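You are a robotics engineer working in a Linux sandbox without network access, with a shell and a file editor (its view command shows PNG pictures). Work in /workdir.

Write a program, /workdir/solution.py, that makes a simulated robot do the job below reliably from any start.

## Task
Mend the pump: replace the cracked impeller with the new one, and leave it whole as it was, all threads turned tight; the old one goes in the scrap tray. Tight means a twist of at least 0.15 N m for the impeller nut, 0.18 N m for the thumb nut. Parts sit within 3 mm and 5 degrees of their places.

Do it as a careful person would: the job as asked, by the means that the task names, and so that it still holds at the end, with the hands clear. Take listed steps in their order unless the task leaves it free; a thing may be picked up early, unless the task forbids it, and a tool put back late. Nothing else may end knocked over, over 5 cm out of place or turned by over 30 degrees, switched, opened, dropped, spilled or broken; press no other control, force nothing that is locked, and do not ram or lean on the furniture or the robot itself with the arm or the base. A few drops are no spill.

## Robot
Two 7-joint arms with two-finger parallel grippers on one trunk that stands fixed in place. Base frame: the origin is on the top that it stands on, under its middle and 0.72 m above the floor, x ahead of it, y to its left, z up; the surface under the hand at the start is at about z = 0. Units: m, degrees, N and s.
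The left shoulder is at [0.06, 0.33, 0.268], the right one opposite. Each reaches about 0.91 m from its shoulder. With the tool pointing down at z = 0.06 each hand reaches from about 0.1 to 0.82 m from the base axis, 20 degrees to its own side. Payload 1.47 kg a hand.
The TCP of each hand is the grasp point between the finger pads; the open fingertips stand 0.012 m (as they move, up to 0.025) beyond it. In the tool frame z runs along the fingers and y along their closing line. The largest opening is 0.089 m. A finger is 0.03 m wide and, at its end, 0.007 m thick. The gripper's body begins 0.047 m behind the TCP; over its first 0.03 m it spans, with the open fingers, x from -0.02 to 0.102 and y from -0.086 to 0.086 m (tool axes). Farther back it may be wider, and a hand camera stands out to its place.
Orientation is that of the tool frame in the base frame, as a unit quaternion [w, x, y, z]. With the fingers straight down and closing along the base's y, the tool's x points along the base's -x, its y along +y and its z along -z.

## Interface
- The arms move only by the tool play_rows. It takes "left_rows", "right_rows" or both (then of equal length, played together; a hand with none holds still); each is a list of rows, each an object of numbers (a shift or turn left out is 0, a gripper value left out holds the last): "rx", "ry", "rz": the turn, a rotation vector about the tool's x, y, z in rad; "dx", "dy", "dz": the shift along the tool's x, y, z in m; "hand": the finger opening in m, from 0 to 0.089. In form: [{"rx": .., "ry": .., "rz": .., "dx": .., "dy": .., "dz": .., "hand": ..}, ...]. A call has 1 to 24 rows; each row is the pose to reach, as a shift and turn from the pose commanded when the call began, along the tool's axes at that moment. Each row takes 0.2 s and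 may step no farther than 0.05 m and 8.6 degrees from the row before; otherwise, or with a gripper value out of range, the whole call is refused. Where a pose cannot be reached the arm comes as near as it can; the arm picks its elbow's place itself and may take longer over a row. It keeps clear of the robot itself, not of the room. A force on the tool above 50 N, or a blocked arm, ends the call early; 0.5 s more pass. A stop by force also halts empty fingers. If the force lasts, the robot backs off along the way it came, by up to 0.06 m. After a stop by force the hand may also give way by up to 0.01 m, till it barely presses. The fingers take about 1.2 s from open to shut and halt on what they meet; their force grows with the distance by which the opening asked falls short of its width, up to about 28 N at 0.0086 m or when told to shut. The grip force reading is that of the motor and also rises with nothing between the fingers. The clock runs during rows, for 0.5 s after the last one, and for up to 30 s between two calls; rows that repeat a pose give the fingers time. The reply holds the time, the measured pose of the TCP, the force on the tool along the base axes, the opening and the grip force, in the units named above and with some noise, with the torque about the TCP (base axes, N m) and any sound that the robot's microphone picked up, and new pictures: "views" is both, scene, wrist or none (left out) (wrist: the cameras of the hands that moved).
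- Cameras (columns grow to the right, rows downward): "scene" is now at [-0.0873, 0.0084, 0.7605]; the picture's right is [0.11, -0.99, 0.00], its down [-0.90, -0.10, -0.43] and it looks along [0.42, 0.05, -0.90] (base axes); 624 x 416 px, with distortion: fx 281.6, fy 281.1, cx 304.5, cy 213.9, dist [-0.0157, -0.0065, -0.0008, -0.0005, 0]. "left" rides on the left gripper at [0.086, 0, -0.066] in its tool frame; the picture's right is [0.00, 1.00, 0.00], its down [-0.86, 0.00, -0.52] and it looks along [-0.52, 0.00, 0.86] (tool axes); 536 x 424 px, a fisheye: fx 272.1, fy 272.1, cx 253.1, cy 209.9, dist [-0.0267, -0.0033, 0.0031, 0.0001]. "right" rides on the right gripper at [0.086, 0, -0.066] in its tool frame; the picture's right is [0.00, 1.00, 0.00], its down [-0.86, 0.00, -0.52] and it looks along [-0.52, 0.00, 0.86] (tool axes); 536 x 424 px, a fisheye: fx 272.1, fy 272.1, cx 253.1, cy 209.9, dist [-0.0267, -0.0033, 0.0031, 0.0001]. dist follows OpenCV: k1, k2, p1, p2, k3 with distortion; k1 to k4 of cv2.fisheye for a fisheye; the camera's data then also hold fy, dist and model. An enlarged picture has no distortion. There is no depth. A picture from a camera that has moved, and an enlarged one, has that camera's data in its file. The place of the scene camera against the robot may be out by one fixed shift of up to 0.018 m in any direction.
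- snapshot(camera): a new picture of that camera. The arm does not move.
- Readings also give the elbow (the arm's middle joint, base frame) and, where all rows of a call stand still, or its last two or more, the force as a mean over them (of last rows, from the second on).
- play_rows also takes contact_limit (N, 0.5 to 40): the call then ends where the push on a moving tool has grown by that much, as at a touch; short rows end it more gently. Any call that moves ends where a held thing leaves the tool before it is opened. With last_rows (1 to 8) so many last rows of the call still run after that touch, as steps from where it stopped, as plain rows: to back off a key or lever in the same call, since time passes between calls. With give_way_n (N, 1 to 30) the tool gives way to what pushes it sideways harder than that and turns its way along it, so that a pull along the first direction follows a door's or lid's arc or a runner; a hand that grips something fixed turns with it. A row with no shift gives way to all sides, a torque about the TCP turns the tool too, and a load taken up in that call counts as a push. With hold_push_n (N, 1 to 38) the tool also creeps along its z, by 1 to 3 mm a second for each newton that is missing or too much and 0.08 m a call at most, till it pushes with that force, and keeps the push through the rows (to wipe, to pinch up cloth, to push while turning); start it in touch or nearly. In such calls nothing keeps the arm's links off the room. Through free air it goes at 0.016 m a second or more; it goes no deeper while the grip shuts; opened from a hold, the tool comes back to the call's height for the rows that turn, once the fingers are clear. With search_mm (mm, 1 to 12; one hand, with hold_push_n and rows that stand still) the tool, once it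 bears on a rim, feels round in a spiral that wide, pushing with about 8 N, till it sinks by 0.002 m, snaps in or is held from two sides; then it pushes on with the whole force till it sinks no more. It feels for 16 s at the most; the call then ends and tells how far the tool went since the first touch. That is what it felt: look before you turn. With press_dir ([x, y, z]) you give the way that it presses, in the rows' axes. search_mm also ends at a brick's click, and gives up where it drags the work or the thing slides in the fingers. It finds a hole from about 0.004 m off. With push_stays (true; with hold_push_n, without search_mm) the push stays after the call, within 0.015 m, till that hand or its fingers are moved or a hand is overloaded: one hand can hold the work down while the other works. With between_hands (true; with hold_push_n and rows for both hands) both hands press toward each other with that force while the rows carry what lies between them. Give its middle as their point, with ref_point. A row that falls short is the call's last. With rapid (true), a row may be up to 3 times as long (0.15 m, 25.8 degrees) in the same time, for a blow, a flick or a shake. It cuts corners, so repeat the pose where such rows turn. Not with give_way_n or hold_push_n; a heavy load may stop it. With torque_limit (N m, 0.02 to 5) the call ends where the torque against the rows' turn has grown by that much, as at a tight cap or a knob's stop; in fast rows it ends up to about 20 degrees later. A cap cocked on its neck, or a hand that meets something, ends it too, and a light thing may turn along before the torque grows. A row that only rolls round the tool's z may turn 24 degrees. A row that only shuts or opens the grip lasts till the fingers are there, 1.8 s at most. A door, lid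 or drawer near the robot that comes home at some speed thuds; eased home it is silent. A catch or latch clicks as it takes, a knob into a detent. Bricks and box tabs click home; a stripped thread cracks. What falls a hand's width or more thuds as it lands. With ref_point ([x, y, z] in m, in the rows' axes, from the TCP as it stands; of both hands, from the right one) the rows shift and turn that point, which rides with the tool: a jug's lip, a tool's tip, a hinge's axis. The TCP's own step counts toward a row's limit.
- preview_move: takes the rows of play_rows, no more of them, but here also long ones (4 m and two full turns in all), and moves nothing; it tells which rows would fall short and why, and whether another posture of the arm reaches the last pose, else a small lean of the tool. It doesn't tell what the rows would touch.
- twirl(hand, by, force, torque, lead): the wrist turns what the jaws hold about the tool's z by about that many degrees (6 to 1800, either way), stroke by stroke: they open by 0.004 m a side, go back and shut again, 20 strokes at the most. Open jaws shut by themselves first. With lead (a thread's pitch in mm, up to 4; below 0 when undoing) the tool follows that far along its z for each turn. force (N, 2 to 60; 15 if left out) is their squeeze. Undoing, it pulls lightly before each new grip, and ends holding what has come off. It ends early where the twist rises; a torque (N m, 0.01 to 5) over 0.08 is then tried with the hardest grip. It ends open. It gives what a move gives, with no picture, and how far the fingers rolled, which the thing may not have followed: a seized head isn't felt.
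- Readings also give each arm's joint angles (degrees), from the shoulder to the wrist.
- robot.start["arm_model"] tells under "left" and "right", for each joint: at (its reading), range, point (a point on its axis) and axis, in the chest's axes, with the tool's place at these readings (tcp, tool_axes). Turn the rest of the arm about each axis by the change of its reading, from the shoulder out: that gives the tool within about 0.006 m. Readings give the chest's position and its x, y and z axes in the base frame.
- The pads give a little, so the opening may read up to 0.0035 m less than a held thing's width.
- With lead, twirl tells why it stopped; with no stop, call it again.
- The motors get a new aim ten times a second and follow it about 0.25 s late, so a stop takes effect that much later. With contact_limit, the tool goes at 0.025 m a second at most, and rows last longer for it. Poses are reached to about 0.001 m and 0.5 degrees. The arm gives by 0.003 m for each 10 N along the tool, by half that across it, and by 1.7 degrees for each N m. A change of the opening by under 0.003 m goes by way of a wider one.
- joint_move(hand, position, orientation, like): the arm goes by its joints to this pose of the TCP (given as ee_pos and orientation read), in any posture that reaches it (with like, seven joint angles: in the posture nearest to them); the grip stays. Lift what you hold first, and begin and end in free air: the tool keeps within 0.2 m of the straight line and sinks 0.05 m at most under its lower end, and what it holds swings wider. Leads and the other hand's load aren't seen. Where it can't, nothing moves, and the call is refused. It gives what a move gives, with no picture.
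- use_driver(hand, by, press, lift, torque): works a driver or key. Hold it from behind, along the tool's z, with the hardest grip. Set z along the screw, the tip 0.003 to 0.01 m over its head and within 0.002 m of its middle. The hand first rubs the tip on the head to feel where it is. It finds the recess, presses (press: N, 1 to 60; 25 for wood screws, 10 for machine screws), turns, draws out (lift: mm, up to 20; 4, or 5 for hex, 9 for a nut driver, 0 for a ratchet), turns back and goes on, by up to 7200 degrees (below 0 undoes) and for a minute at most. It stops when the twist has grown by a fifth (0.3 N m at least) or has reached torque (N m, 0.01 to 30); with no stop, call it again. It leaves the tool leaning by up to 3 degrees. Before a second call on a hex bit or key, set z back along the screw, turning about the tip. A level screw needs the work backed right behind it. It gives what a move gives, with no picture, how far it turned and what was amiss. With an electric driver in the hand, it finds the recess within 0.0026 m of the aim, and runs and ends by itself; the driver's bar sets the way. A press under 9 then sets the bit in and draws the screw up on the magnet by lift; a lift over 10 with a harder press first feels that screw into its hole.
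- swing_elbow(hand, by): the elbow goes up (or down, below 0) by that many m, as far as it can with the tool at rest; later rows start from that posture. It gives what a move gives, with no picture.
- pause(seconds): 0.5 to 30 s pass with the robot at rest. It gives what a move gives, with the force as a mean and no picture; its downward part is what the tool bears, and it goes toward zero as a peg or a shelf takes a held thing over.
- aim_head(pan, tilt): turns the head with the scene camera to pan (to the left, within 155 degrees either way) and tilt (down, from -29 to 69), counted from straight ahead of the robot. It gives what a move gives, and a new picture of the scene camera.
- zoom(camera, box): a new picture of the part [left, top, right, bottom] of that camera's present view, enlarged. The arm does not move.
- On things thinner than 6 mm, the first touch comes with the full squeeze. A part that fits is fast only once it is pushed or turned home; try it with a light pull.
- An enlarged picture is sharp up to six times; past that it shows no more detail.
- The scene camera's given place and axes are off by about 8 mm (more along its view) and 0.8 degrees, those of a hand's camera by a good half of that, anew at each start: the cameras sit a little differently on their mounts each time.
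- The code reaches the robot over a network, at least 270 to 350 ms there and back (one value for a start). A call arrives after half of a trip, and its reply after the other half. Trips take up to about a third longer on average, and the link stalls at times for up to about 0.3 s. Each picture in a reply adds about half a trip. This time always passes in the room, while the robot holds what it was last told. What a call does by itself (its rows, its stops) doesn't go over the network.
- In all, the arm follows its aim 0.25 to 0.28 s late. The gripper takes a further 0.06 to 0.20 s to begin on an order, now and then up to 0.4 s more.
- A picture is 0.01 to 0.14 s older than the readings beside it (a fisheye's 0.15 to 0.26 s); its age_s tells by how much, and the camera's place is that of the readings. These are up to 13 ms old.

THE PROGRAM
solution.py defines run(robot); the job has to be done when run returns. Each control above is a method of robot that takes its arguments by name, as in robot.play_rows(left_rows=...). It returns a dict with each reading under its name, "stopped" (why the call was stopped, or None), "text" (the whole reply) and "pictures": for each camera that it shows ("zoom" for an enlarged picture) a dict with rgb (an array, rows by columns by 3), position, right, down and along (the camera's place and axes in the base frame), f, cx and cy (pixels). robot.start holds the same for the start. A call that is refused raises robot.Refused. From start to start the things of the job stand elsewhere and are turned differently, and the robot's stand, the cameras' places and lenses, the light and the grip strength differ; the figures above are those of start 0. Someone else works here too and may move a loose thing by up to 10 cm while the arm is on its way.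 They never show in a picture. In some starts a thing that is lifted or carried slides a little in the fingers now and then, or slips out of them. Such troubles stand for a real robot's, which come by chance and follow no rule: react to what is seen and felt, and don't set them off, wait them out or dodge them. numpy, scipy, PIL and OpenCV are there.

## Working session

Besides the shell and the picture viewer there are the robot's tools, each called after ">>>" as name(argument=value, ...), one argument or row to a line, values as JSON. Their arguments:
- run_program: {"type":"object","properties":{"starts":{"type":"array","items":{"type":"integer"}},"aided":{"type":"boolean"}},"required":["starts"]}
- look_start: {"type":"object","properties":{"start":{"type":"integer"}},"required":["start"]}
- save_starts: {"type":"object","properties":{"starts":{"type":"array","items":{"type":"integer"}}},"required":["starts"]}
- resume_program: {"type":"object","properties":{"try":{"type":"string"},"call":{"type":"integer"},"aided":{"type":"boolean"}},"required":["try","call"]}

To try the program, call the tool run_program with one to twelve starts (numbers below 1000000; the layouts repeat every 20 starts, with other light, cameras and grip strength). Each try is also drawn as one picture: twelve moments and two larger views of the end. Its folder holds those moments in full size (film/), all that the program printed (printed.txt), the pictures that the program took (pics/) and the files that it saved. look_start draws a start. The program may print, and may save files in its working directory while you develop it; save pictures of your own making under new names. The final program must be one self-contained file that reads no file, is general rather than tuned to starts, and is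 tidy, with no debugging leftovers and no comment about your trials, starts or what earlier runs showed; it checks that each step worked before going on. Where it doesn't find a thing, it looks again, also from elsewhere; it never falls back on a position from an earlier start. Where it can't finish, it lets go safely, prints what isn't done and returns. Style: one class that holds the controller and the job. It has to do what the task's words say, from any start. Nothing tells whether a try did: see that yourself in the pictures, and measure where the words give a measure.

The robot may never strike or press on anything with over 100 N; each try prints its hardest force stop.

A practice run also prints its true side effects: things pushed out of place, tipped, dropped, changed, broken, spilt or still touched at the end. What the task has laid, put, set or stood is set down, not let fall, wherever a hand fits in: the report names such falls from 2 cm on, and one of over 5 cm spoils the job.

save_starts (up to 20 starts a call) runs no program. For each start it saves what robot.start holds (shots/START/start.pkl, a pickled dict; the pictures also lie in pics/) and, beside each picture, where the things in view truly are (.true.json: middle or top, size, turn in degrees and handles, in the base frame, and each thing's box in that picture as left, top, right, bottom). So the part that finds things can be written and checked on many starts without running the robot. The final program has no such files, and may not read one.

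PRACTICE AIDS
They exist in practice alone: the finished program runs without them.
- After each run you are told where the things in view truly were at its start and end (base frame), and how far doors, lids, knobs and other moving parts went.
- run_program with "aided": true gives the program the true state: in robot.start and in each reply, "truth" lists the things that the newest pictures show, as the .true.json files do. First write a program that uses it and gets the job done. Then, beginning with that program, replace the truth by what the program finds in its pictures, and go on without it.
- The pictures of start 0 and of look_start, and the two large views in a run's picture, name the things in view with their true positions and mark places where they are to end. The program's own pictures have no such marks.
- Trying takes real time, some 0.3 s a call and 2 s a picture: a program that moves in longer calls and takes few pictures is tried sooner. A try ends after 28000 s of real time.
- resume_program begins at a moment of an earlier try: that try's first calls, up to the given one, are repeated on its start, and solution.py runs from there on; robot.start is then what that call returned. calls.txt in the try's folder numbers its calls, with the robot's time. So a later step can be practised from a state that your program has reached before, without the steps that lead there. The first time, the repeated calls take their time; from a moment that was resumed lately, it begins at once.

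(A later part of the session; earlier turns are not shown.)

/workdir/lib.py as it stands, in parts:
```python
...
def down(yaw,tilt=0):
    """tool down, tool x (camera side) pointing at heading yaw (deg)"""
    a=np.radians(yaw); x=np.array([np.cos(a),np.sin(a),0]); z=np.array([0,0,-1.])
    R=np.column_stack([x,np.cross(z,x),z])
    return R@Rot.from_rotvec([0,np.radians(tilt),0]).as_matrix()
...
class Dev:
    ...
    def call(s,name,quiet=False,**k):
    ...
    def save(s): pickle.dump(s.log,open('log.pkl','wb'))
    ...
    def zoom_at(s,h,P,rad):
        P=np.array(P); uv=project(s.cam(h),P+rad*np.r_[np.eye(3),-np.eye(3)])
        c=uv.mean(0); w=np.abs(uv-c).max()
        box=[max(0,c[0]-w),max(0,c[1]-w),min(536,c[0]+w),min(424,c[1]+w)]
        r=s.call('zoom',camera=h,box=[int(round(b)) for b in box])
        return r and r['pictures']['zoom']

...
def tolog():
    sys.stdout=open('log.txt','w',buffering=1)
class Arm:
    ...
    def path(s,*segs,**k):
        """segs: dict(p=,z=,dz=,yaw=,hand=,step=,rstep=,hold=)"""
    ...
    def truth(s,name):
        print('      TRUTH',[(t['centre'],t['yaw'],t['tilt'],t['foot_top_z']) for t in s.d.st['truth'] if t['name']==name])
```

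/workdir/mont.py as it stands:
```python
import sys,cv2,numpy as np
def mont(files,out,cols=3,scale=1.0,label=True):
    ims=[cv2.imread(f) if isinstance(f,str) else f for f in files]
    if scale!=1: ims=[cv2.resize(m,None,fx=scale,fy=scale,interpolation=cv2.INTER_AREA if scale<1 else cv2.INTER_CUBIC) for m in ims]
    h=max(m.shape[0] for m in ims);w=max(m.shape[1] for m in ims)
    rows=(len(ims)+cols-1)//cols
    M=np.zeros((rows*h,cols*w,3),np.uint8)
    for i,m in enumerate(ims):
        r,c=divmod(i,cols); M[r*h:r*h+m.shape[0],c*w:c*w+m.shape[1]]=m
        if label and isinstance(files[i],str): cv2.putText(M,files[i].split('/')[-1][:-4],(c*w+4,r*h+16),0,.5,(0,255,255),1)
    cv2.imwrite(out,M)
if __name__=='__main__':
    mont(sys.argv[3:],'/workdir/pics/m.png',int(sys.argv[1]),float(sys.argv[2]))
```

>>> run_program(
  starts=[3],
  aided=true,
)

```text
start 3: the program ran to its end; ended at 259 s after 106 calls; force stops 0; side effects: none; picture: runs/007_start3/film.png
truly, at the start (base frame, m): new impeller middle [0.245, -0.116, 0.015], turned -5.0 degrees; impeller guard middle [0.276, 0.148, 0.117], turned -135.0 degrees; impeller nut middle [0.276, 0.148, 0.12], turned -135.0 degrees; thumb nut middle [0.32, 0.193, 0.149], turned -135.0 degrees; thumb nut middle [0.231, 0.104, 0.149], turned -135.0 degrees; cracked impeller middle [0.274, 0.147, 0.095], turned -135.0 degrees; pump scrap top [0.555, 0.407, 0.004], turned -135.0 degrees; leaflet middle [0.64, 0.053, 0.133], turned -118.0 degrees; scrap tray middle [0.555, 0.407, 0.015], turned -135.0 degrees
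truly, at the end (base frame, m): new impeller middle [0.245, -0.116, 0.015], turned -5.0 degrees; impeller guard middle [0.401, -0.06, 0.044], turned -135.0 degrees; impeller nut middle [0.276, 0.148, 0.12], turned -135.0 degrees; thumb nut middle [0.361, -0.28, 0.01], turned -97.0 degrees; thumb nut middle [0.36, -0.199, 0.01], turned -94.0 degrees; cracked impeller middle [0.274, 0.147, 0.095], turned -135.0 degrees; pump scrap top [0.555, 0.407, 0.004], turned -135.0 degrees; leaflet middle [0.64, 0.053, 0.133], turned -118.0 degrees; scrap tray middle [0.555, 0.407, 0.015], turned -135.0 degrees
```

```bash
cd /workdir; R=$(ls -d runs/* | tail -1); grep -v 'play_rows {} stopped= None \[\]' $R/log.txt | sed 's/ q \[.*//' | cut -c1-230 | head -90
```

```text
like [-60.0075 -18.8255  -0.      89.8769   0.0044 108.9404  -0.0017]
[1] t=3.7 joint_move {'hand': 'left', 'position': [0.225, 0.61578, 0.5], 'orientation': [0.0, 0.8660254037844387, 0.5, 0.0], 'like': [-60.007459477889284, -18.825531116399425, -4.911136732849836e-20, 89.87686450964881, 0.004439221
      left [0.2251 0.6159 0.4998] yaw 60.0 z [ 0.0047 -0.0042] F [0.4, -0.2, 0.4] T [0.0, -0.01, -0.01] gap 0.089 0.1
like [ 68.4674  -0.54     0.     117.247    0.0002  63.2919  -1.5426]
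[2] t=7.4 joint_move {'hand': 'right', 'position': [0.23125227278524751, 0.1039522727852475, 0.23], 'orientation': [0.0, 0.8191520442889919, 0.573576436351046, 0.0], 'like': [68.46738625253177, -0.5399952813638488, 1.3524403015242
      right [0.2313 0.1038 0.2305] yaw 69.9 z [-0.0016 -0.0011] F [0.2, -0.4, 0.4] T [0.01, -0.01, 0.0] gap 0.0888 0.1
     cmd [0.2313 0.104  0.23  ] -80 mean None right [0.2313 0.103  0.2302] yaw -80.2 z [0.0026 0.0031] F [-0.5, 0.3, -0.8] T [0.02, 0.01, -0.02] gap 0.0403 0.0
     cmd [0.2313 0.104  0.167 ] -80 mean None right [0.2305 0.1017 0.167 ] yaw -79.9 z [0.0028 0.0002] F [-0.8, 0.0, 0.2] T [-0.01, 0.02, -0.02] gap 0.0403 0.0
[5] t=12.3 zoom {'camera': 'right', 'box': [163, 190, 339, 366]} stopped= None ['2.55 times; it has an f, cx and cy of its own']
     cmd [0.2313 0.104  0.167 ] -80 mean [1.6, 0.61, -0.12] right [0.2315 0.1019 0.1673] yaw -80.0 z [0.0054 0.0033] F [2.7, 1.1, -0.5] T [0.0, -0.04, -0.02] gap 0.0277 28.0
     cmd [0.2313 0.104  0.167 ] -77 mean None right [0.2317 0.1019 0.1673] yaw -77.2 z [0.0012 0.0016] F [1.1, -2.4, 2.5] T [-0.02, 0.08, -0.02] gap 0.0277 27.6
      TRUTH [([0.32, 0.193, 0.149], -135.0, 0, [0.14, 0.159]), ([0.231, 0.104, 0.149], -132.0, 0, [0.14, 0.159])]
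     cmd [0.2313 0.104  0.167 ] -74 mean None right [0.2318 0.102  0.1673] yaw -74.3 z [ 0.0016 -0.0012] F [2.2, -6.0, 3.9] T [-0.01, -0.02, -0.07] gap 0.0277 28.1
      TRUTH [([0.32, 0.193, 0.149], -135.0, 0, [0.14, 0.159]), ([0.231, 0.104, 0.15], -129.0, 0, [0.14, 0.159])]
     cmd [0.2313 0.104  0.167 ] -71 mean None right [0.2319 0.1021 0.1673] yaw -71.4 z [ 0.0037 -0.0051] F [3.0, -3.8, 2.4] T [-0.02, -0.01, -0.03] gap 0.0277 27.5
      TRUTH [([0.32, 0.193, 0.149], -135.0, 0, [0.14, 0.159]), ([0.231, 0.104, 0.15], -127.0, 0, [0.14, 0.159])]
     cmd [0.2313 0.104  0.167 ] -68 mean None right [0.232  0.1022 0.1673] yaw -68.2 z [ 0.0033 -0.0022] F [3.4, -4.0, 2.1] T [-0.17, -0.06, -0.01] gap 0.0277 28.1
      TRUTH [([0.32, 0.193, 0.149], -135.0, 0, [0.14, 0.159]), ([0.231, 0.104, 0.15], -123.0, 0, [0.14, 0.159])]
     cmd [0.2313 0.104  0.168 ] 220 mean None right [0.2298 0.1027 0.1685] yaw -139.8 z [-0.0049 -0.0039] F [-3.4, -5.2, 3.3] T [0.01, 0.1, -0.05] gap 0.0277 27.9
     cmd [0.2313 0.104  0.17  ] 220 mean [-2.68, -2.2, -0.33] right [0.2298 0.1027 0.1685] yaw -139.8 z [-0.0068 -0.0046] F [-2.9, -2.2, -0.3] T [-0.01, 0.03, 0.04] gap 0.0277 28.0
      TRUTH [([0.32, 0.193, 0.149], -135.0, 0, [0.14, 0.159]), ([0.231, 0.104, 0.151], 165.0, 0, [0.141, 0.16])]
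     cmd [0.2313 0.104  0.172 ] 220 mean [-2.77, -1.53, -2.17] right [0.2299 0.1027 0.1685] yaw -139.8 z [-0.0113 -0.0041] F [-3.0, -1.0, -2.0] T [0.06, 0.11, 0.0] gap 0.0277 28.0
      TRUTH [([0.32, 0.193, 0.149], -135.0, 0, [0.14, 0.159]), ([0.231, 0.104, 0.151], 165.0, 0, [0.141, 0.16])]
     cmd [0.2313 0.104  0.17  ] 220 mean None right [0.2299 0.1027 0.1685] yaw -139.8 z [-0.0113 -0.0041] F [-3.7, -2.4, -0.4] T [0.04, 0.14, -0.01] gap 0.0277 28.4
     cmd [0.2313 0.104  0.168 ] -80 mean None right [0.231  0.1039 0.1677] yaw -80.2 z [0.0028 0.0002] F [0.2, 0.3, 1.2] T [0.01, -0.01, -0.01] gap 0.0394 0.1
     cmd [0.2313 0.104  0.1691] 220 mean None right [0.231  0.1037 0.1687] yaw -139.6 z [ 0.0026 -0.0012] F [3.1, 4.5, 0.3] T [0.01, 0.0, -0.03] gap 0.0276 27.9
     cmd [0.2313 0.104  0.1711] 220 mean [3.73, 3.54, -3.58] right [0.2309 0.1037 0.1687] yaw -139.7 z [0.0038 0.0014] F [3.1, 3.2, -3.1] T [0.08, -0.05, -0.02] gap 0.0276 27.5
      TRUTH [([0.32, 0.193, 0.149], -135.0, 0, [0.14, 0.159]), ([0.231, 0.104, 0.152], 106.0, 0, [0.142, 0.161])]
     cmd [0.2313 0.104  0.1691] -80 mean None right [0.2303 0.1042 0.1685] yaw -80.2 z [ 0.0002 -0.0028] F [0.2, 0.4, 0.0] T [0.02, 0.01, 0.02] gap 0.0396 0.0
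     cmd [0.2313 0.104  0.1701] 220 mean None right [0.2319 0.1042 0.1702] yaw -140.2 z [0.0019 0.0007] F [2.6, 1.0, 1.9] T [-0.08, 0.01, 0.0] gap 0.0279 28.0
     cmd [0.2313 0.104  0.1721] 220 mean [1.47, 1.23, -2.33] right [0.2319 0.1042 0.1702] yaw -140.1 z [0.0019 0.0007] F [1.2, 1.1, -2.1] T [0.01, -0.03, 0.02] gap 0.0279 28.0
      TRUTH [([0.32, 0.193, 0.149], -135.0, 0, [0.14, 0.159]), ([0.231, 0.104, 0.153], 46.0, 0, [0.143, 0.162])]
     cmd [0.2313 0.104  0.1701] -80 mean None right [0.2313 0.1033 0.169 ] yaw -80.2 z [0.0028 0.0002] F [-0.3, 0.2, 0.5] T [-0.03, 0.0, 0.0] gap 0.0394 0.1
     cmd [0.2313 0.104  0.1712] 220 mean None right [0.2309 0.1036 0.1714] yaw -139.9 z [-0.0038 -0.0014] F [-1.3, -0.1, 0.9] T [0.02, -0.01, -0.03] gap 0.0273 27.9
     cmd [0.2313 0.104  0.1732] 220 mean [0.21, 1.92, -4.76] right [0.2309 0.1036 0.1714] yaw -140.0 z [-0.0044  0.0005] F [1.0, 1.5, -5.9] T [0.02, 0.0, 0.02] gap 0.0273 27.5
      TRUTH [([0.32, 0.193, 0.149], -135.0, 0, [0.14, 0.159]), ([0.231, 0.104, 0.154], -14.0, 0, [0.144, 0.163])]
     cmd [0.2313 0.104  0.1712] -80 mean None right [0.2305 0.1045 0.172 ] yaw -80.0 z [0.0026 0.0031] F [0.8, -0.1, 0.3] T [-0.01, -0.03, -0.01] gap 0.0393 0.1
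     cmd [0.2313 0.104  0.1722] 220 mean None right [0.2315 0.1044 0.1729] yaw -140.0 z [ 0.0032 -0.0031] F [-1.7, -1.8, 1.7] T [-0.05, 0.0, -0.01] gap 0.0278 27.6
     cmd [0.2313 0.104  0.1742] 220 mean [0.14, 1.08, -2.23] right [0.2315 0.1043 0.1729] yaw -140.1 z [ 0.0032 -0.0031] F [0.7, 1.7, -3.3] T [0.01, -0.03, 0.04] gap 0.0278 27.2
      TRUTH [([0.32, 0.193, 0.149], -135.0, 0, [0.14, 0.159]), ([0.231, 0.104, 0.155], -74.0, 0, [0.145, 0.164])]
     cmd [0.2313 0.104  0.1722] -80 mean None right [0.2311 0.1054 0.1713] yaw -80.2 z [-0.0002  0.0028] F [-0.6, -0.3, 0.1] T [0.0, -0.02, -0.04] gap 0.0398 0.1
     cmd [0.2313 0.104  0.1732] 220 mean None right [0.2323 0.1048 0.1723] yaw -139.8 z [0.0043 0.0058] F [3.6, 4.2, -4.9] T [-0.03, -0.05, -0.01] gap 0.0277 28.0
     cmd [0.2313 0.104  0.1752] 220 mean [2.78, 2.56, -4.96] right [0.2323 0.1049 0.1723] yaw -139.8 z [0.0049 0.0039] F [3.4, 2.1, -5.1] T [0.05, -0.07, 0.0] gap 0.0277 27.8
      TRUTH [([0.32, 0.193, 0.149], -135.0, 0, [0.14, 0.159]), ([0.231, 0.104, 0.156], -134.0, 0, [0.146, 0.165])]
     cmd [0.2313 0.104  0.1732] -80 mean None right [0.2307 0.1039 0.1728] yaw -80.2 z [-0.0002  0.0028] F [0.8, 0.0, 0.6] T [0.0, 0.02, 0.0] gap 0.0397 0.0
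     cmd [0.2313 0.104  0.1743] 220 mean None right [0.2312 0.1038 0.1735] yaw -140.1 z [ 0.0007 -0.0019] F [-0.5, -0.7, 0.4] T [-0.01, -0.01, -0.02] gap 0.0275 27.8
     cmd [0.2313 0.104  0.1763] 220 mean [-1.94, 0.85, -3.18] right [0.2312 0.1038 0.1735] yaw -140.1 z [-0.0012 -0.0026] F [-2.1, 0.6, -3.7] T [-0.02, -0.02, 0.01] gap 0.0275 27.1
      TRUTH [([0.32, 0.193, 0.149], -135.0, 0, [0.14, 0.159]), ([0.231, 0.104, 0.157], 166.0, 0, [0.147, 0.166])]
     cmd [0.2313 0.104  0.1743] -80 mean None right [0.2311 0.1043 0.1745] yaw -80.1 z [-0.0028 -0.0002] F [-0.2, 0.2, -0.6] T [-0.05, 0.03, 0.01] gap 0.0396 0.0
     cmd [0.2313 0.104  0.1753] 220 mean None right [0.2312 0.1038 0.1748] yaw -139.9 z [-0.0021  0.0056] F [1.8, 1.7, -0.2] T [0.04, -0.05, -0.01] gap 0.0276 27.5
     cmd [0.2313 0.104  0.1773] 220 mean [0.78, 0.63, -0.76] right [0.2313 0.104  0.1767] yaw -140.1 z [-0.0032  0.0031] F [0.3, 0.8, 0.2] T [0.04, -0.01, 0.0] gap 0.0276 27.7
      TRUTH [([0.32, 0.193, 0.149], -135.0, 0, [0.14, 0.159]), ([0.231, 0.104, 0.159], 106.0, 0, [0.149, 0.169])]
     cmd [0.2313 0.104  0.1793] 220 mean [1.77, 0.67, -0.2] right [0.2307 0.1038 0.1788] yaw -140.1 z [-0.0014  0.0038] F [2.0, 0.2, -0.6] T [0.02, -0.05, -0.02] gap 0.0276 28.7
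      TRUTH [([0.32, 0.193, 0.149], -135.0, 0, [0.14, 0.159]), ([0.231, 0.104, 0.161], 106.0, 0, [0.152, 0.171])]
     cmd [0.2313 0.104  0.23  ] 70 mean None right [0.2314 0.1034 0.2288] yaw 70.0 z [-0.0016 -0.0011] F [-0.9, -0.6, -1.0] T [0.04, 0.0, 0.03] gap 0.0276 28.0
[38] t=106.2 zoom {'camera': 'right', 'box': [186, 210, 319, 343]} stopped= None ['3.58 times; it has an f, cx and cy of its own']
[39] t=106.2 zoom {'camera': 'right', 'box': [222, 174, 283, 235]} stopped= None ['7.35 times; it has an f, cx and cy of its own']
like [ 23.4332 -28.2168   0.     143.1631  -0.0008  65.0527   3.4228]
[40] t=109.0 joint_move {'hand': 'right', 'position': [0.36, -0.2, 0.23], 'orientation': [0.0, 0.9848077530122081, 0.17364817766693036, 0.0], 'like': [23.433245661679535, -28.216836723361723, 3.473046841979445e-18, 143.16307134792
      right [ 0.3601 -0.2013  0.2299] yaw 19.8 z [0.002  0.0003] F [-0.5, -0.8, 0.0] T [-0.02, 0.0, 0.0] gap 0.0276 28.0
     cmd [ 0.36  -0.2    0.035] 20 mean None right [ 0.3604 -0.1958  0.0337] yaw 20.0 z [ 0.0023 -0.0016] F [-0.3, 0.3, -1.7] T [0.02, 0.02, -0.02] gap 0.0276 27.6
[42] t=113.0 play_rows {'contact_limit': 4} stopped= stopped in row 6 (right hand): the force on the tool changed by as much as was asked; the commanded pose now lies on the row's line, as far along as the tool got ["stopped in ro
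     cmd [ 0.36   -0.2     0.0273] 20 mean None right [ 0.3599 -0.1995  0.0273] yaw 20.0 z [ 0.0043 -0.0013] F [-0.2, -0.6, 0.3] T [-0.02, 0.01, 0.0] gap 0.0276 28.1
     cmd [ 0.36  -0.2    0.077] 20 mean None right [ 0.3604 -0.1999  0.0764] yaw 20.0 z [ 0.0043 -0.0013] F [-0.9, -1.2, -0.6] T [-0.02, -0.03, -0.01] gap 0.0497 0.0
[44] t=114.8 zoom {'camera': 'right', 'box': [171, 136, 334, 299]} stopped= None ['3.05 times; it has an f, cx and cy of its own']
     cmd [ 0.36 -0.2   0.25] 20 mean None right [ 0.3633 -0.2022  0.2507] yaw 19.9 z [ 0.0063 -0.0009] F [-0.5, 0.5, 0.4] T [-0.04, -0.01, -0.01] gap 0.0497 0.0
like [63.5404 22.2819 -0.     87.4131  0.0004 70.3039 -1.4685]
[46] t=120.0 joint_move {'hand': 'right', 'position': [0.32034772721475246, 0.1930477272147525, 0.23], 'orientation': [0.0, 0.8433914458128856, 0.5372996083468238, 0.0], 'like': [63.54038738821666, 22.28188865305289, -2.4995677575
      right [0.3206 0.1926 0.2296] yaw 64.9 z [-0.0017 -0.0011] F [-0.2, 0.6, -0.3] T [0.0, 0.01, 0.03] gap 0.0497 0.0
     cmd [0.3203 0.193  0.23  ] -85 mean None right [0.3219 0.1923 0.2303] yaw -84.9 z [-0.0028 -0.0001] F [0.0, -0.9, -0.2] T [0.0, 0.0, -0.01] gap 0.0393 0.0
     cmd [0.3203 0.193  0.167 ] -85 mean None right [0.3207 0.1925 0.1676] yaw -85.1 z [-0.0028 -0.0001] F [0.7, 0.3, -0.2] T [0.0, -0.01, -0.01] gap 0.0393 0.0
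[49] t=125.3 zoom {'camera': 'right', 'box': [166, 187, 341, 362]} stopped= None ['2.58 times; it has an f, cx and cy of its own']
     cmd [0.3203 0.193  0.167 ] -85 mean [-0.72, -0.18, 0.29] right [0.3205 0.1925 0.1675] yaw -85.1 z [-0.0014 -0.0015] F [-1.2, -0.4, 0.2] T [-0.03, 0.05, -0.01] gap 0.0276 28.2
     cmd [0.3203 0.193  0.167 ] -82 mean None right [0.3206 0.1925 0.1675] yaw -82.4 z [-0.0013 -0.0015] F [-1.7, -2.0, 1.5] T [0.0, 0.01, -0.05] gap 0.0276 28.0
      TRUTH [([0.32, 0.193, 0.149], -132.0, 0, [0.14, 0.159]), ([0.36, -0.199, 0.01], -94.0, 0, [0.0, 0.019])]
     cmd [0.3203 0.193  0.167 ] -79 mean None right [0.3206 0.1925 0.1675] yaw -79.2 z [-0.0026 -0.0031] F [-1.0, -2.7, 0.6] T [0.04, -0.03, -0.06] gap 0.0276 28.3
      TRUTH [([0.32, 0.193, 0.15], -129.0, 0, [0.14, 0.159]), ([0.36, -0.199, 0.01], -94.0, 0, [0.0, 0.019])]
     cmd [0.3203 0.193  0.167 ] -76 mean None right [0.3206 0.1926 0.1675] yaw -76.0 z [-0.0025 -0.0032] F [-1.0, -3.0, 2.0] T [0.06, -0.01, -0.04] gap 0.0276 27.7
      TRUTH [([0.32, 0.193, 0.15], -126.0, 0, [0.14, 0.159]), ([0.36, -0.199, 0.01], -94.0, 0, [0.0, 0.019])]
     cmd [0.3203 0.193  0.167 ] -73 mean None right [0.3207 0.1925 0.1675] yaw -73.3 z [-0.0052 -0.0036] F [-2.3, -0.9, 0.8] T [0.0, 0.0, -0.03] gap 0.0276 27.9
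      TRUTH [([0.32, 0.193, 0.15], -123.0, 0, [0.14, 0.159]), ([0.36, -0.199, 0.01], -94.0, 0, [0.0, 0.019])]
     cmd [0.3203 0.193  0.168 ] 215 mean None right [0.3198 0.1927 0.1685] yaw -144.8 z [-0.0051 -0.0037] F [-2.4, -3.2, 2.3] T [0.01, 0.0, 0.0] gap 0.0273 27.9
     cmd [0.3203 0.193  0.17  ] 215 mean [-0.33, -2.21, -0.8] right [0.3198 0.1928 0.1685] yaw -145.2 z [-0.0026 -0.005 ] F [-0.3, -2.7, -1.5] T [-0.08, -0.04, -0.01] gap 0.0273 27.4
      TRUTH [([0.32, 0.193, 0.151], 166.0, 0, [0.141, 0.16]), ([0.36, -0.199, 0.01], -94.0, 0, [0.0, 0.019])]
     cmd [0.3203 0.193  0.172 ] 215 mean [0.48, -2.2, -6.32] right [0.3198 0.1928 0.1685] yaw -145.2 z [-0.0013 -0.0025] F [0.5, -1.4, -7.2] T [-0.05, -0.01, 0.01] gap 0.0273 27.8
      TRUTH [([0.32, 0.193, 0.151], 166.0, 0, [0.141, 0.16]), ([0.36, -0.199, 0.01], -94.0, 0, [0.0, 0.019])]
     cmd [0.3203 0.193  0.17  ] 215 mean None right [0.3198 0.1927 0.1685] yaw -145.3 z [-0.0038 -0.0012] F [0.9, -0.8, -4.1] T [-0.13, 0.0, 0.03] gap 0.0273 28.1
     cmd [0.3203 0.193  0.168 ] -85 mean None right [0.3198 0.1935 0.1684] yaw -85.4 z [-0.0016  0.0042] F [-0.5, 0.0, 0.2] T [-0.02, 0.02, -0.01] gap 0.0406 0.1
     cmd [0.3203 0.193  0.1691] 215 mean None right [0.3208 0.1934 0.1692] yaw -145.1 z [0.0032 0.0031] F [1.9, 1.2, 0.6] T [-0.05, 0.07, -0.04] gap 0.027 27.9
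     cmd [0.3203 0.193  0.1711] 215 mean [3.84, 6.14, -3.92] right [0.3208 0.1934 0.1692] yaw -145.0 z [0.0032 0.0031] F [4.0, 5.4, -4.2] T [0.01, -0.05, -0.02] gap 0.027 28.2
```

```bash
cd /workdir; R=$(ls -d runs/* | tail -1); grep -v 'play_rows {} stopped= None \[\]' $R/log.txt | grep -v 'joint_move\|^like'| sed 's/ q \[.*//' | cut -c1-200 | tail -22; python3 mont.py 4 .9 $(ls $R/pics/*zoom.png | tail -n +2) $(ls $R/pics/*right.png | tail -1)
```

```text
      right [0.2768 0.1482 0.23  ] yaw 45.0 z [0.0029 0.0034] F [0.3, 0.0, 0.3] T [0.0, -0.01, -0.02] gap 0.05 0.0
     cmd [0.2758 0.1485 0.167 ] 45 mean None right [0.2753 0.1483 0.1679] yaw 44.9 z [0.0018 0.0008] F [0.0, -0.1, 0.1] T [0.02, 0.0, 0.0] gap 0.0402 0.0
     cmd [0.2758 0.1485 0.167 ] 45 mean [0.12, 0.03, 0.35] right [0.2754 0.1484 0.1678] yaw 44.9 z [0.0018 0.0008] F [0.1, -0.2, 0.6] T [-0.05, 0.03, -0.01] gap 0.0241 27.6
[93] t=238.1 zoom {'camera': 'right', 'box': [104, 114, 403, 412]} stopped= None ['1.19 times; it has an f, cx and cy of its own']
[94] t=240.8 play_rows {'contact_limit': 8} stopped= None []
     cmd [0.2758 0.1485 0.187 ] 45 mean None right [0.2755 0.1482 0.1866] yaw 44.9 z [0.0018 0.0008] F [0.0, -0.4, -0.7] T [0.01, 0.01, 0.0] gap 0.0241 28.1
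     cmd [0.2758 0.1485 0.28  ] 45 mean None right [0.2753 0.1502 0.2767] yaw 44.9 z [0. 0.] F [0.2, 0.3, -1.6] T [0.02, 0.02, -0.03] gap 0.0241 27.3
      TRUTH [([0.275, 0.15, 0.226], -135.0, 0, [0.182, 0.269])]
[96] t=244.2 pause {'seconds': 1} stopped= None []
[0.14, -0.15, -1.03]
[97] t=244.2 snapshot {'camera': 'right'} stopped= None ['taken']
      right [ 0.4    -0.059   0.2799] yaw 44.9 z [0.0018 0.0008] F [1.1, -0.2, -0.9] T [0.01, -0.03, -0.02] gap 0.0241 28.3
     cmd [ 0.4   -0.06   0.102] 45 mean None right [ 0.4008 -0.059   0.1025] yaw 44.9 z [0.0018 0.0008] F [-0.7, -1.1, -0.6] T [-0.01, 0.01, -0.01] gap 0.0241 28.1
[100] t=251.9 play_rows {'contact_limit': 4} stopped= stopped in row 7 (right hand): the force on the tool changed by as much as was asked; the commanded pose now lies on the row's line, as far along 
     cmd [ 0.4    -0.06    0.0947] 45 mean None right [ 0.4013 -0.0597  0.0947] yaw 44.9 z [0.0018 0.0008] F [-0.4, -0.5, 0.5] T [0.04, -0.01, 0.02] gap 0.0241 28.1
     cmd [ 0.4   -0.06   0.144] 45 mean None right [ 0.4    -0.0593  0.1434] yaw 45.0 z [0.0011 0.0026] F [0.2, 0.6, 0.6] T [-0.01, 0.02, 0.03] gap 0.0501 0.0
[102] t=253.7 zoom {'camera': 'right', 'box': [189, 152, 319, 283]} stopped= None ['3.91 times; it has an f, cx and cy of its own']
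     cmd [ 0.4  -0.06  0.25] 45 mean None right [ 0.4007 -0.06    0.2505] yaw 44.9 z [0.0011 0.0026] F [-0.2, -0.3, -0.3] T [-0.02, 0.0, 0.01] gap 0.0501 0.1
      TRUTH [([0.401, -0.06, 0.044], -135.0, 0, [0.0, 0.087])]
      right [0.2769 0.1474 0.2301] yaw 44.9 z [0.0018 0.0008] F [-0.9, -0.6, 0.7] T [0.02, -0.01, 0.0] gap 0.0501 0.1
[105] t=258.1 zoom {'camera': 'right', 'box': [170, 101, 332, 263]} stopped= None ['3.00 times; it has an f, cx and cy of its own']
[106] t=258.1 zoom {'camera': 'right', 'box': [211, 141, 291, 220]} stopped= None ['6.49 times; it has an f, cx and cy of its own']
```

View /workdir/pics/m.png

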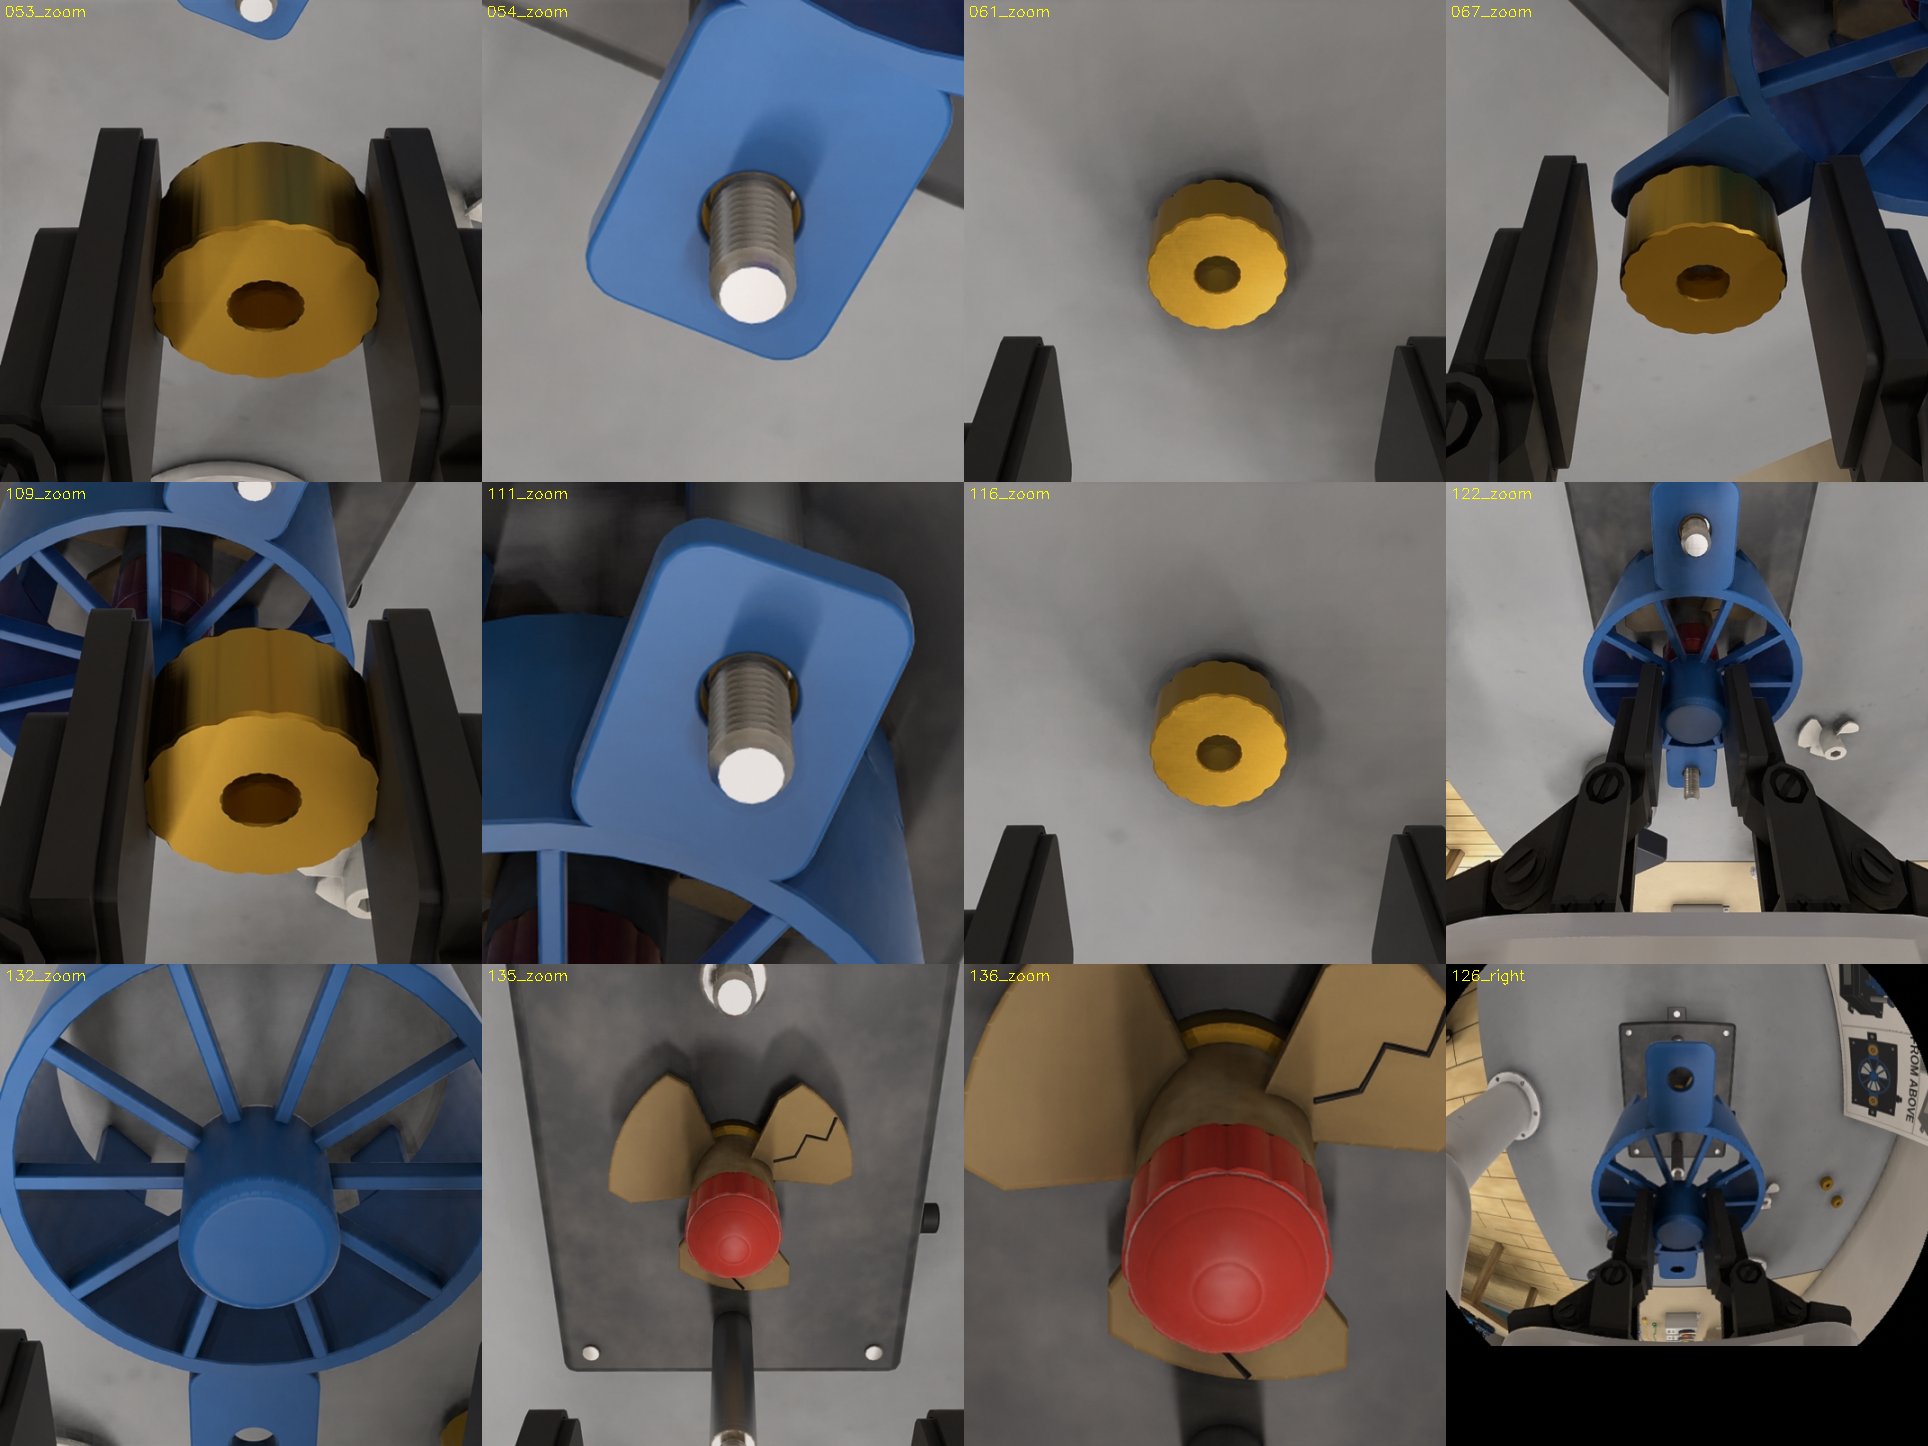

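```bash
cd /workdir; python3 - <<'E'
s=open('solution.py').read()
i=s.index('def run(')
open('dev1.py','w').write(s[:i]+'''
def resume(robot,start):
    tolog(); d=Dev(robot); S=pickle.load(open(f'/workdir/shots/{start}/start.pkl','rb')); d.model=S['arm_model']
    d.intr={h:{k:v for k,v in S['pictures'][h].items() if k!='rgb'} for h in('left','right')}
    d.call('pause',seconds=.5); return d
''')
E
cat > solution.py <<'E'
import sys,time; sys.path.insert(0,'/workdir')
from dev1 import *
def run(robot):
    d=resume(robot,3); a=Arm(d,'right')
    c=np.array([0.2758,0.1485])
    try:
        a.jm([*c,.23],45)
        a.path(dict(hand=.038),dict(z=.136,step=.02)); a.path(dict(hand=0))
        d.zoom_at(a.h,[*c,.11],.045)
        for j in range(12):
            a.path(dict(yaw=a.yaw+3,hold=1),torque_limit=.35)
        d.zoom_at(a.h,[*c,.11],.045)
        a.truth('impeller nut'); a.truth('cracked impeller')
    finally: d.save()
E
cat > lg.sh <<'E'
R=${R:-$(ls -d /workdir/runs/* | tail -1)}; grep -v 'play_rows {} stopped= None \[\]' $R/log.txt | grep -v 'joint_move.*None \[\]\|^like\|zoom {'| sed 's/ q \[.*//; s/^ *//' | cut -c1-${1:-200}
E
```

```text
(no output)
```

>>> resume_program(
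  try="runs/007_start3",
  call=106,
  aided=true,
)

```text
start 3: the program ran to its end; ended at 283 s after 18 calls; force stops 0; side effects: pump impeller old is still touched; pump nut is still touched; picture: runs/008_start3/film.png
truly, at the start (base frame, m): new impeller middle [0.245, -0.116, 0.015], turned -5.0 degrees; impeller guard middle [0.276, 0.148, 0.117], turned -135.0 degrees; impeller nut middle [0.276, 0.148, 0.12], turned -135.0 degrees; thumb nut middle [0.32, 0.193, 0.149], turned -135.0 degrees; thumb nut middle [0.231, 0.104, 0.149], turned -135.0 degrees; cracked impeller middle [0.274, 0.147, 0.095], turned -135.0 degrees; pump scrap top [0.555, 0.407, 0.004], turned -135.0 degrees; leaflet middle [0.64, 0.053, 0.133], turned -118.0 degrees; scrap tray middle [0.555, 0.407, 0.015], turned -135.0 degrees
truly, at the end (base frame, m): new impeller middle [0.245, -0.116, 0.015], turned -5.0 degrees; impeller guard middle [0.401, -0.06, 0.044], turned -135.0 degrees; impeller nut middle [0.276, 0.148, 0.121], turned -99.0 degrees; thumb nut middle [0.361, -0.28, 0.01], turned -97.0 degrees; thumb nut middle [0.36, -0.199, 0.01], turned -94.0 degrees; cracked impeller middle [0.274, 0.146, 0.095], turned -125.0 degrees; pump scrap top [0.555, 0.407, 0.004], turned -135.0 degrees; leaflet middle [0.64, 0.053, 0.133], turned -118.0 degrees; scrap tray middle [0.555, 0.407, 0.015], turned -135.0 degrees
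```

```bash
cd /workdir; ls runs; bash lg.sh
```

```text
002_start1
003_start10
004_start10
005_start3
006_start23
006_start3
006_start43
007_start3
008_start3
[1] t=260.4 pause {'seconds': 0.5} stopped= None []
right [0.2757 0.1484 0.23  ] yaw 44.9 z [0.0018 0.0008] F [0.4, 0.2, 0.0] T [0.01, -0.01, 0.02] gap 0.05 0.0
cmd [0.2758 0.1485 0.136 ] 45 mean None right [0.2746 0.1491 0.1349] yaw 44.9 z [0.0018 0.0008] F [0.4, 0.5, -0.4] T [0.0, 0.01, 0.03] gap 0.0383 0.0
cmd [0.2758 0.1485 0.136 ] 45 mean [0.5, -0.97, 0.4] right [0.276  0.1487 0.1344] yaw 44.9 z [ 0.0026 -0.0011] F [1.8, -2.0, 0.2] T [-0.04, -0.04, -0.01] gap 0.0247 27.7
[6] t=268.2 play_rows {'torque_limit': 0.35} stopped= None []
cmd [0.2758 0.1485 0.136 ] 48 mean None right [0.276  0.1487 0.1344] yaw 47.9 z [0.0018 0.0008] F [3.8, 1.0, -0.3] T [0.02, 0.05, -0.09] gap 0.0247 27.4
[7] t=269.4 play_rows {'torque_limit': 0.35} stopped= None []
cmd [0.2758 0.1485 0.136 ] 51 mean None right [0.276  0.1486 0.1344] yaw 51.0 z [0.0001 0.0045] F [3.1, 2.5, 0.1] T [0.04, 0.07, -0.09] gap 0.0247 27.8
[8] t=270.7 play_rows {'torque_limit': 0.35} stopped= None []
cmd [0.2758 0.1485 0.136 ] 54 mean None right [0.276  0.1487 0.1345] yaw 53.7 z [0.0027 0.0036] F [3.6, 3.0, 0.2] T [0.0, -0.04, -0.01] gap 0.0247 28.2
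[9] t=272.7 play_rows {'torque_limit': 0.35} stopped= None []
cmd [0.2758 0.1485 0.136 ] 57 mean None right [0.2759 0.1487 0.1344] yaw 57.2 z [0.0035 0.0019] F [1.0, 1.7, -2.4] T [0.07, -0.06, -0.01] gap 0.0247 27.7
[10] t=274.0 play_rows {'torque_limit': 0.35} stopped= None []
cmd [0.2758 0.1485 0.136 ] 60 mean None right [0.2759 0.1487 0.1344] yaw 59.9 z [0.0042 0.0047] F [2.9, 3.9, -5.9] T [0.12, 0.02, -0.04] gap 0.0247 27.4
[11] t=275.2 play_rows {'torque_limit': 0.35} stopped= None []
cmd [0.2758 0.1485 0.136 ] 63 mean None right [0.2759 0.1487 0.1344] yaw 63.1 z [0.0024 0.0038] F [0.5, 1.2, -4.1] T [0.0, 0.01, -0.04] gap 0.0247 28.0
[12] t=276.5 play_rows {'torque_limit': 0.35} stopped= None []
cmd [0.2758 0.1485 0.136 ] 66 mean None right [0.2759 0.1487 0.1345] yaw 65.8 z [0.0023 0.0039] F [0.6, 0.0, -3.0] T [0.0, -0.01, -0.01] gap 0.0247 27.5
[13] t=277.8 play_rows {'torque_limit': 0.35} stopped= None []
cmd [0.2758 0.1485 0.136 ] 69 mean None right [0.2759 0.1487 0.1345] yaw 69.1 z [0.0005 0.0028] F [1.2, 0.1, -3.9] T [0.05, -0.06, -0.04] gap 0.0247 27.6
[14] t=279.0 play_rows {'torque_limit': 0.35} stopped= None []
cmd [0.2758 0.1485 0.136 ] 72 mean None right [0.2758 0.1487 0.1345] yaw 72.0 z [0.0016 0.0012] F [-0.1, -1.8, -3.2] T [0.08, -0.05, -0.02] gap 0.0247 28.3
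[15] t=280.3 play_rows {'torque_limit': 0.35} stopped= None []
cmd [0.2758 0.1485 0.136 ] 75 mean None right [0.2759 0.1487 0.1345] yaw 74.8 z [0.0004 0.0028] F [0.6, 0.8, -3.4] T [0.03, 0.0, -0.03] gap 0.0247 27.9
[16] t=281.5 play_rows {'torque_limit': 0.35} stopped= None []
cmd [0.2758 0.1485 0.136 ] 78 mean None right [0.2758 0.1487 0.1345] yaw 78.0 z [0.0003 0.0028] F [-0.2, 1.7, -6.9] T [0.05, -0.03, -0.04] gap 0.0247 28.1
[17] t=282.8 play_rows {'torque_limit': 0.35} stopped= None []
cmd [0.2758 0.1485 0.136 ] 81 mean None right [0.2758 0.1487 0.1345] yaw 80.8 z [0.0002 0.0028] F [2.3, 1.7, -7.2] T [0.06, 0.02, -0.04] gap 0.0247 27.6
TRUTH [([0.276, 0.148, 0.121], -99.0, 0, [0.11, 0.131])]
TRUTH [([0.274, 0.146, 0.095], -125.0, 0, [0.08, 0.11])]
```

```bash
cd /workdir; cat > solution.py <<'E'
import sys,time; sys.path.insert(0,'/workdir')
from dev1 import *
def run(robot):
    d=resume(robot,3); a=Arm(d,'right')
    c=np.array([0.2758,0.1485])
    try:
        ok=unscrew(a,c,.138,65,.025,'impeller nut',nmax=12); a.truth('cracked impeller')
        if not ok: return
        put(a,[.36,-.36],0,.028,.05)
        a.jm([*c,.2],45); d.zoom_at(a.h,[*c,.11],.025)
        a.jm([*c,.2],135); d.zoom_at(a.h,[*c,.11],.025)
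        a.jm([*(c-.086*np.array([-1,1])/2**.5),.19],135); d.zoom_at(a.h,[*c,.11],.025)
        a.jm([*c,.2],45)
        a.path(dict(hand=.036),dict(z=.124,step=.02)); a.path(dict(hand=0)); d.zoom_at(a.h,[*c,.10],.04)
        a.path(dict(dz=.045,step=.004),contact_limit=8); a.path(dict(z=.23)); d.zoom_at(a.h,[*c,.205],.04)
        put(a,[.33,-.45],-20,.044,.05); a.truth('cracked impeller')
        a.jm([*c,.19],45); d.zoom_at(a.h,[*c,.10],.03)
        a.path(dict(z=.15,step=.02)); d.zoom_at(a.h,[*c,.10],.03); a.path(dict(z=.19))
        a.jm([*c,.19],135); d.zoom_at(a.h,[*c,.10],.03)
        a.jm([*(c-.086*np.array([-1,1])/2**.5),.19],135); d.zoom_at(a.h,[*c,.11],.02)
        a.path(dict(z=.15,step=.02)); d.zoom_at(a.h,[*c,.11],.015); a.path(dict(z=.22))
        n=np.array([.245,-.116])
        a.jm([*n,.22],50); a.path(dict(z=.09)); d.zoom_at(a.h,[*n,.02],.04)
        a.jm([*(n-.086*down(50)[:2,0]),.07],50); d.zoom_at(a.h,[*n,.02],.04); d.zoom_at(a.h,[*n,.03],.018)
    finally: d.save()
E
```

```text
(no output)
```

>>> resume_program(
  try="runs/007_start3",
  call=106,
  aided=true,
)

```text
start 3: the program ran to its end; ended at 427 s after 82 calls; force stops 2, the hardest at 51 N; side effects: pump impeller old was dropped, not set down; picture: runs/009_start3/film.png
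truly, at the start (base frame, m): new impeller middle [0.245, -0.116, 0.015], turned -5.0 degrees; impeller guard middle [0.276, 0.148, 0.117], turned -135.0 degrees; impeller nut middle [0.276, 0.148, 0.12], turned -135.0 degrees; thumb nut middle [0.32, 0.193, 0.149], turned -135.0 degrees; thumb nut middle [0.231, 0.104, 0.149], turned -135.0 degrees; cracked impeller middle [0.274, 0.147, 0.095], turned -135.0 degrees; pump scrap top [0.555, 0.407, 0.004], turned -135.0 degrees; leaflet middle [0.64, 0.053, 0.133], turned -118.0 degrees; scrap tray middle [0.555, 0.407, 0.015], turned -135.0 degrees
truly, at the end (base frame, m): new impeller middle [0.245, -0.116, 0.015], turned -5.0 degrees; impeller guard middle [0.401, -0.06, 0.044], turned -135.0 degrees; impeller nut middle [0.361, -0.361, 0.011], turned -106.0 degrees; thumb nut middle [0.361, -0.28, 0.01], turned -97.0 degrees; thumb nut middle [0.36, -0.199, 0.01], turned -94.0 degrees; cracked impeller middle [0.403, -0.336, 0.015], turned 179.0 degrees; pump scrap top [0.555, 0.407, 0.004], turned -135.0 degrees
```

```bash
cd /workdir; bash lg.sh 170 | grep 'TRUTH\|mean \[\|stopped in'; R=$(ls -d runs/* | tail -1); python3 mont.py 5 .72 $(ls $R/pics/*zoom.png | tail -n +2)
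```

```text
cmd [0.2758 0.1485 0.138 ] -85 mean [1.35, 0.5, 0.04] right [0.2759 0.1475 0.1386] yaw -85.1 z [0.0028 0.0001] F [4.4, 1.6, 0.0] T [-0.04, -0.07, 0.02] gap 0.0243 27.6
TRUTH [([0.276, 0.148, 0.12], -132.0, 0, [0.11, 0.131])]
TRUTH [([0.276, 0.148, 0.12], -129.0, 0, [0.11, 0.131])]
TRUTH [([0.276, 0.148, 0.12], -126.0, 0, [0.11, 0.131])]
TRUTH [([0.276, 0.148, 0.12], -123.0, 0, [0.11, 0.131])]
cmd [0.2758 0.1485 0.141 ] 215 mean [-0.58, -3.07, 0.03] right [0.275  0.148  0.1394] yaw -144.6 z [-0.0038 -0.0012] F [-0.7, -3.4, 0.5] T [0.02, 0.1, 0.01] gap 0.0243 28
TRUTH [([0.276, 0.148, 0.121], 166.0, 0, [0.111, 0.132])]
cmd [0.2758 0.1485 0.143 ] 215 mean [-0.79, -2.46, -5.36] right [0.275  0.148  0.1394] yaw -144.7 z [-0.0038 -0.0012] F [-1.6, -2.2, -5.1] T [0.11, 0.09, -0.04] gap 0.024
TRUTH [([0.276, 0.148, 0.121], 166.0, 0, [0.111, 0.132])]
cmd [0.2758 0.1485 0.1421] 215 mean [2.24, 1.8, -4.0] right [0.2762 0.1486 0.1403] yaw -145.1 z [-0.0012  0.0038] F [2.0, 1.8, -4.4] T [0.16, 0.12, -0.04] gap 0.0245 27.2
TRUTH [([0.276, 0.148, 0.122], 107.0, 0, [0.112, 0.133])]
cmd [0.2758 0.1485 0.1431] 215 mean [-1.99, -1.62, -4.5] right [0.2756 0.1482 0.1408] yaw -144.8 z [-0.0026 -0.005 ] F [-2.1, -2.9, -6.4] T [-0.11, 0.0, 0.01] gap 0.0246 
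TRUTH [([0.276, 0.148, 0.123], 48.0, 0, [0.112, 0.133])]
cmd [0.2758 0.1485 0.1442] 215 mean [1.07, 2.46, -5.01] right [0.2757 0.1483 0.1412] yaw -145.1 z [0.0032 0.0031] F [0.7, 1.4, -6.0] T [0.0, -0.01, -0.02] gap 0.0246 28.1
TRUTH [([0.276, 0.148, 0.124], -12.0, 0, [0.113, 0.134])]
cmd [0.2758 0.1485 0.1452] 215 mean [3.11, -0.86, -3.47] right [0.2764 0.1489 0.1429] yaw -144.8 z [0.0019 0.0006] F [2.9, -1.5, -3.2] T [0.0, -0.07, -0.04] gap 0.0243 27
TRUTH [([0.276, 0.148, 0.125], -72.0, 0, [0.114, 0.135])]
cmd [0.2758 0.1485 0.1462] 215 mean [3.87, 2.19, -6.5] right [0.2763 0.1487 0.1433] yaw -144.8 z [0.002  0.0069] F [4.0, 3.2, -6.7] T [0.15, -0.03, -0.02] gap 0.0241 28.1
TRUTH [([0.276, 0.148, 0.125], -131.0, 0, [0.115, 0.136])]
cmd [0.2758 0.1485 0.1473] 215 mean [3.26, 5.25, -5.61] right [0.2763 0.1488 0.1448] yaw -145.1 z [0.0032 0.0031] F [2.7, 5.4, -5.4] T [0.0, -0.12, 0.02] gap 0.024 27.8
TRUTH [([0.276, 0.148, 0.126], 169.0, 0, [0.116, 0.137])]
cmd [0.2758 0.1485 0.1483] 215 mean [-0.12, -0.21, -0.11] right [0.2761 0.1487 0.1472] yaw -145.0 z [-0.0006  0.0019] F [0.0, 0.0, -0.2] T [0.0, 0.01, 0.01] gap 0.0239 28
TRUTH [([0.276, 0.149, 0.128], 109.0, 0, [0.118, 0.139])]
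cmd [0.2758 0.1485 0.1503] 215 mean [0.07, -0.16, 0.05] right [0.2762 0.1487 0.1491] yaw -145.0 z [-0.0006  0.0019] F [-0.3, -0.3, 0.5] T [0.0, 0.01, 0.0] gap 0.0239 27.5
TRUTH [([0.276, 0.149, 0.13], 109.0, 0, [0.12, 0.141])]
TRUTH [([0.274, 0.147, 0.095], -135.0, 0, [0.08, 0.11])]
[42] t=369.0 play_rows {'contact_limit': 4} stopped= stopped in row 6 (right hand): the force on the tool changed by as much as was asked; the commanded pose now lies on 
cmd [0.2758 0.1485 0.124 ] 45 mean [0.5, -0.46, 0.03] right [0.2748 0.1481 0.1239] yaw 45.0 z [0.0018 0.0008] F [0.5, -0.5, 0.4] T [-0.03, -0.02, 0.03] gap 0.0219 27.9
[60] t=399.3 play_rows {} stopped= stopped in row 3 (right hand): the force on the tool passed its limit at 50 N (the readings are from after the stop); the commanded pos
TRUTH [([0.403, -0.336, 0.015], 179.0, 0, [0.0, 0.03])]
```

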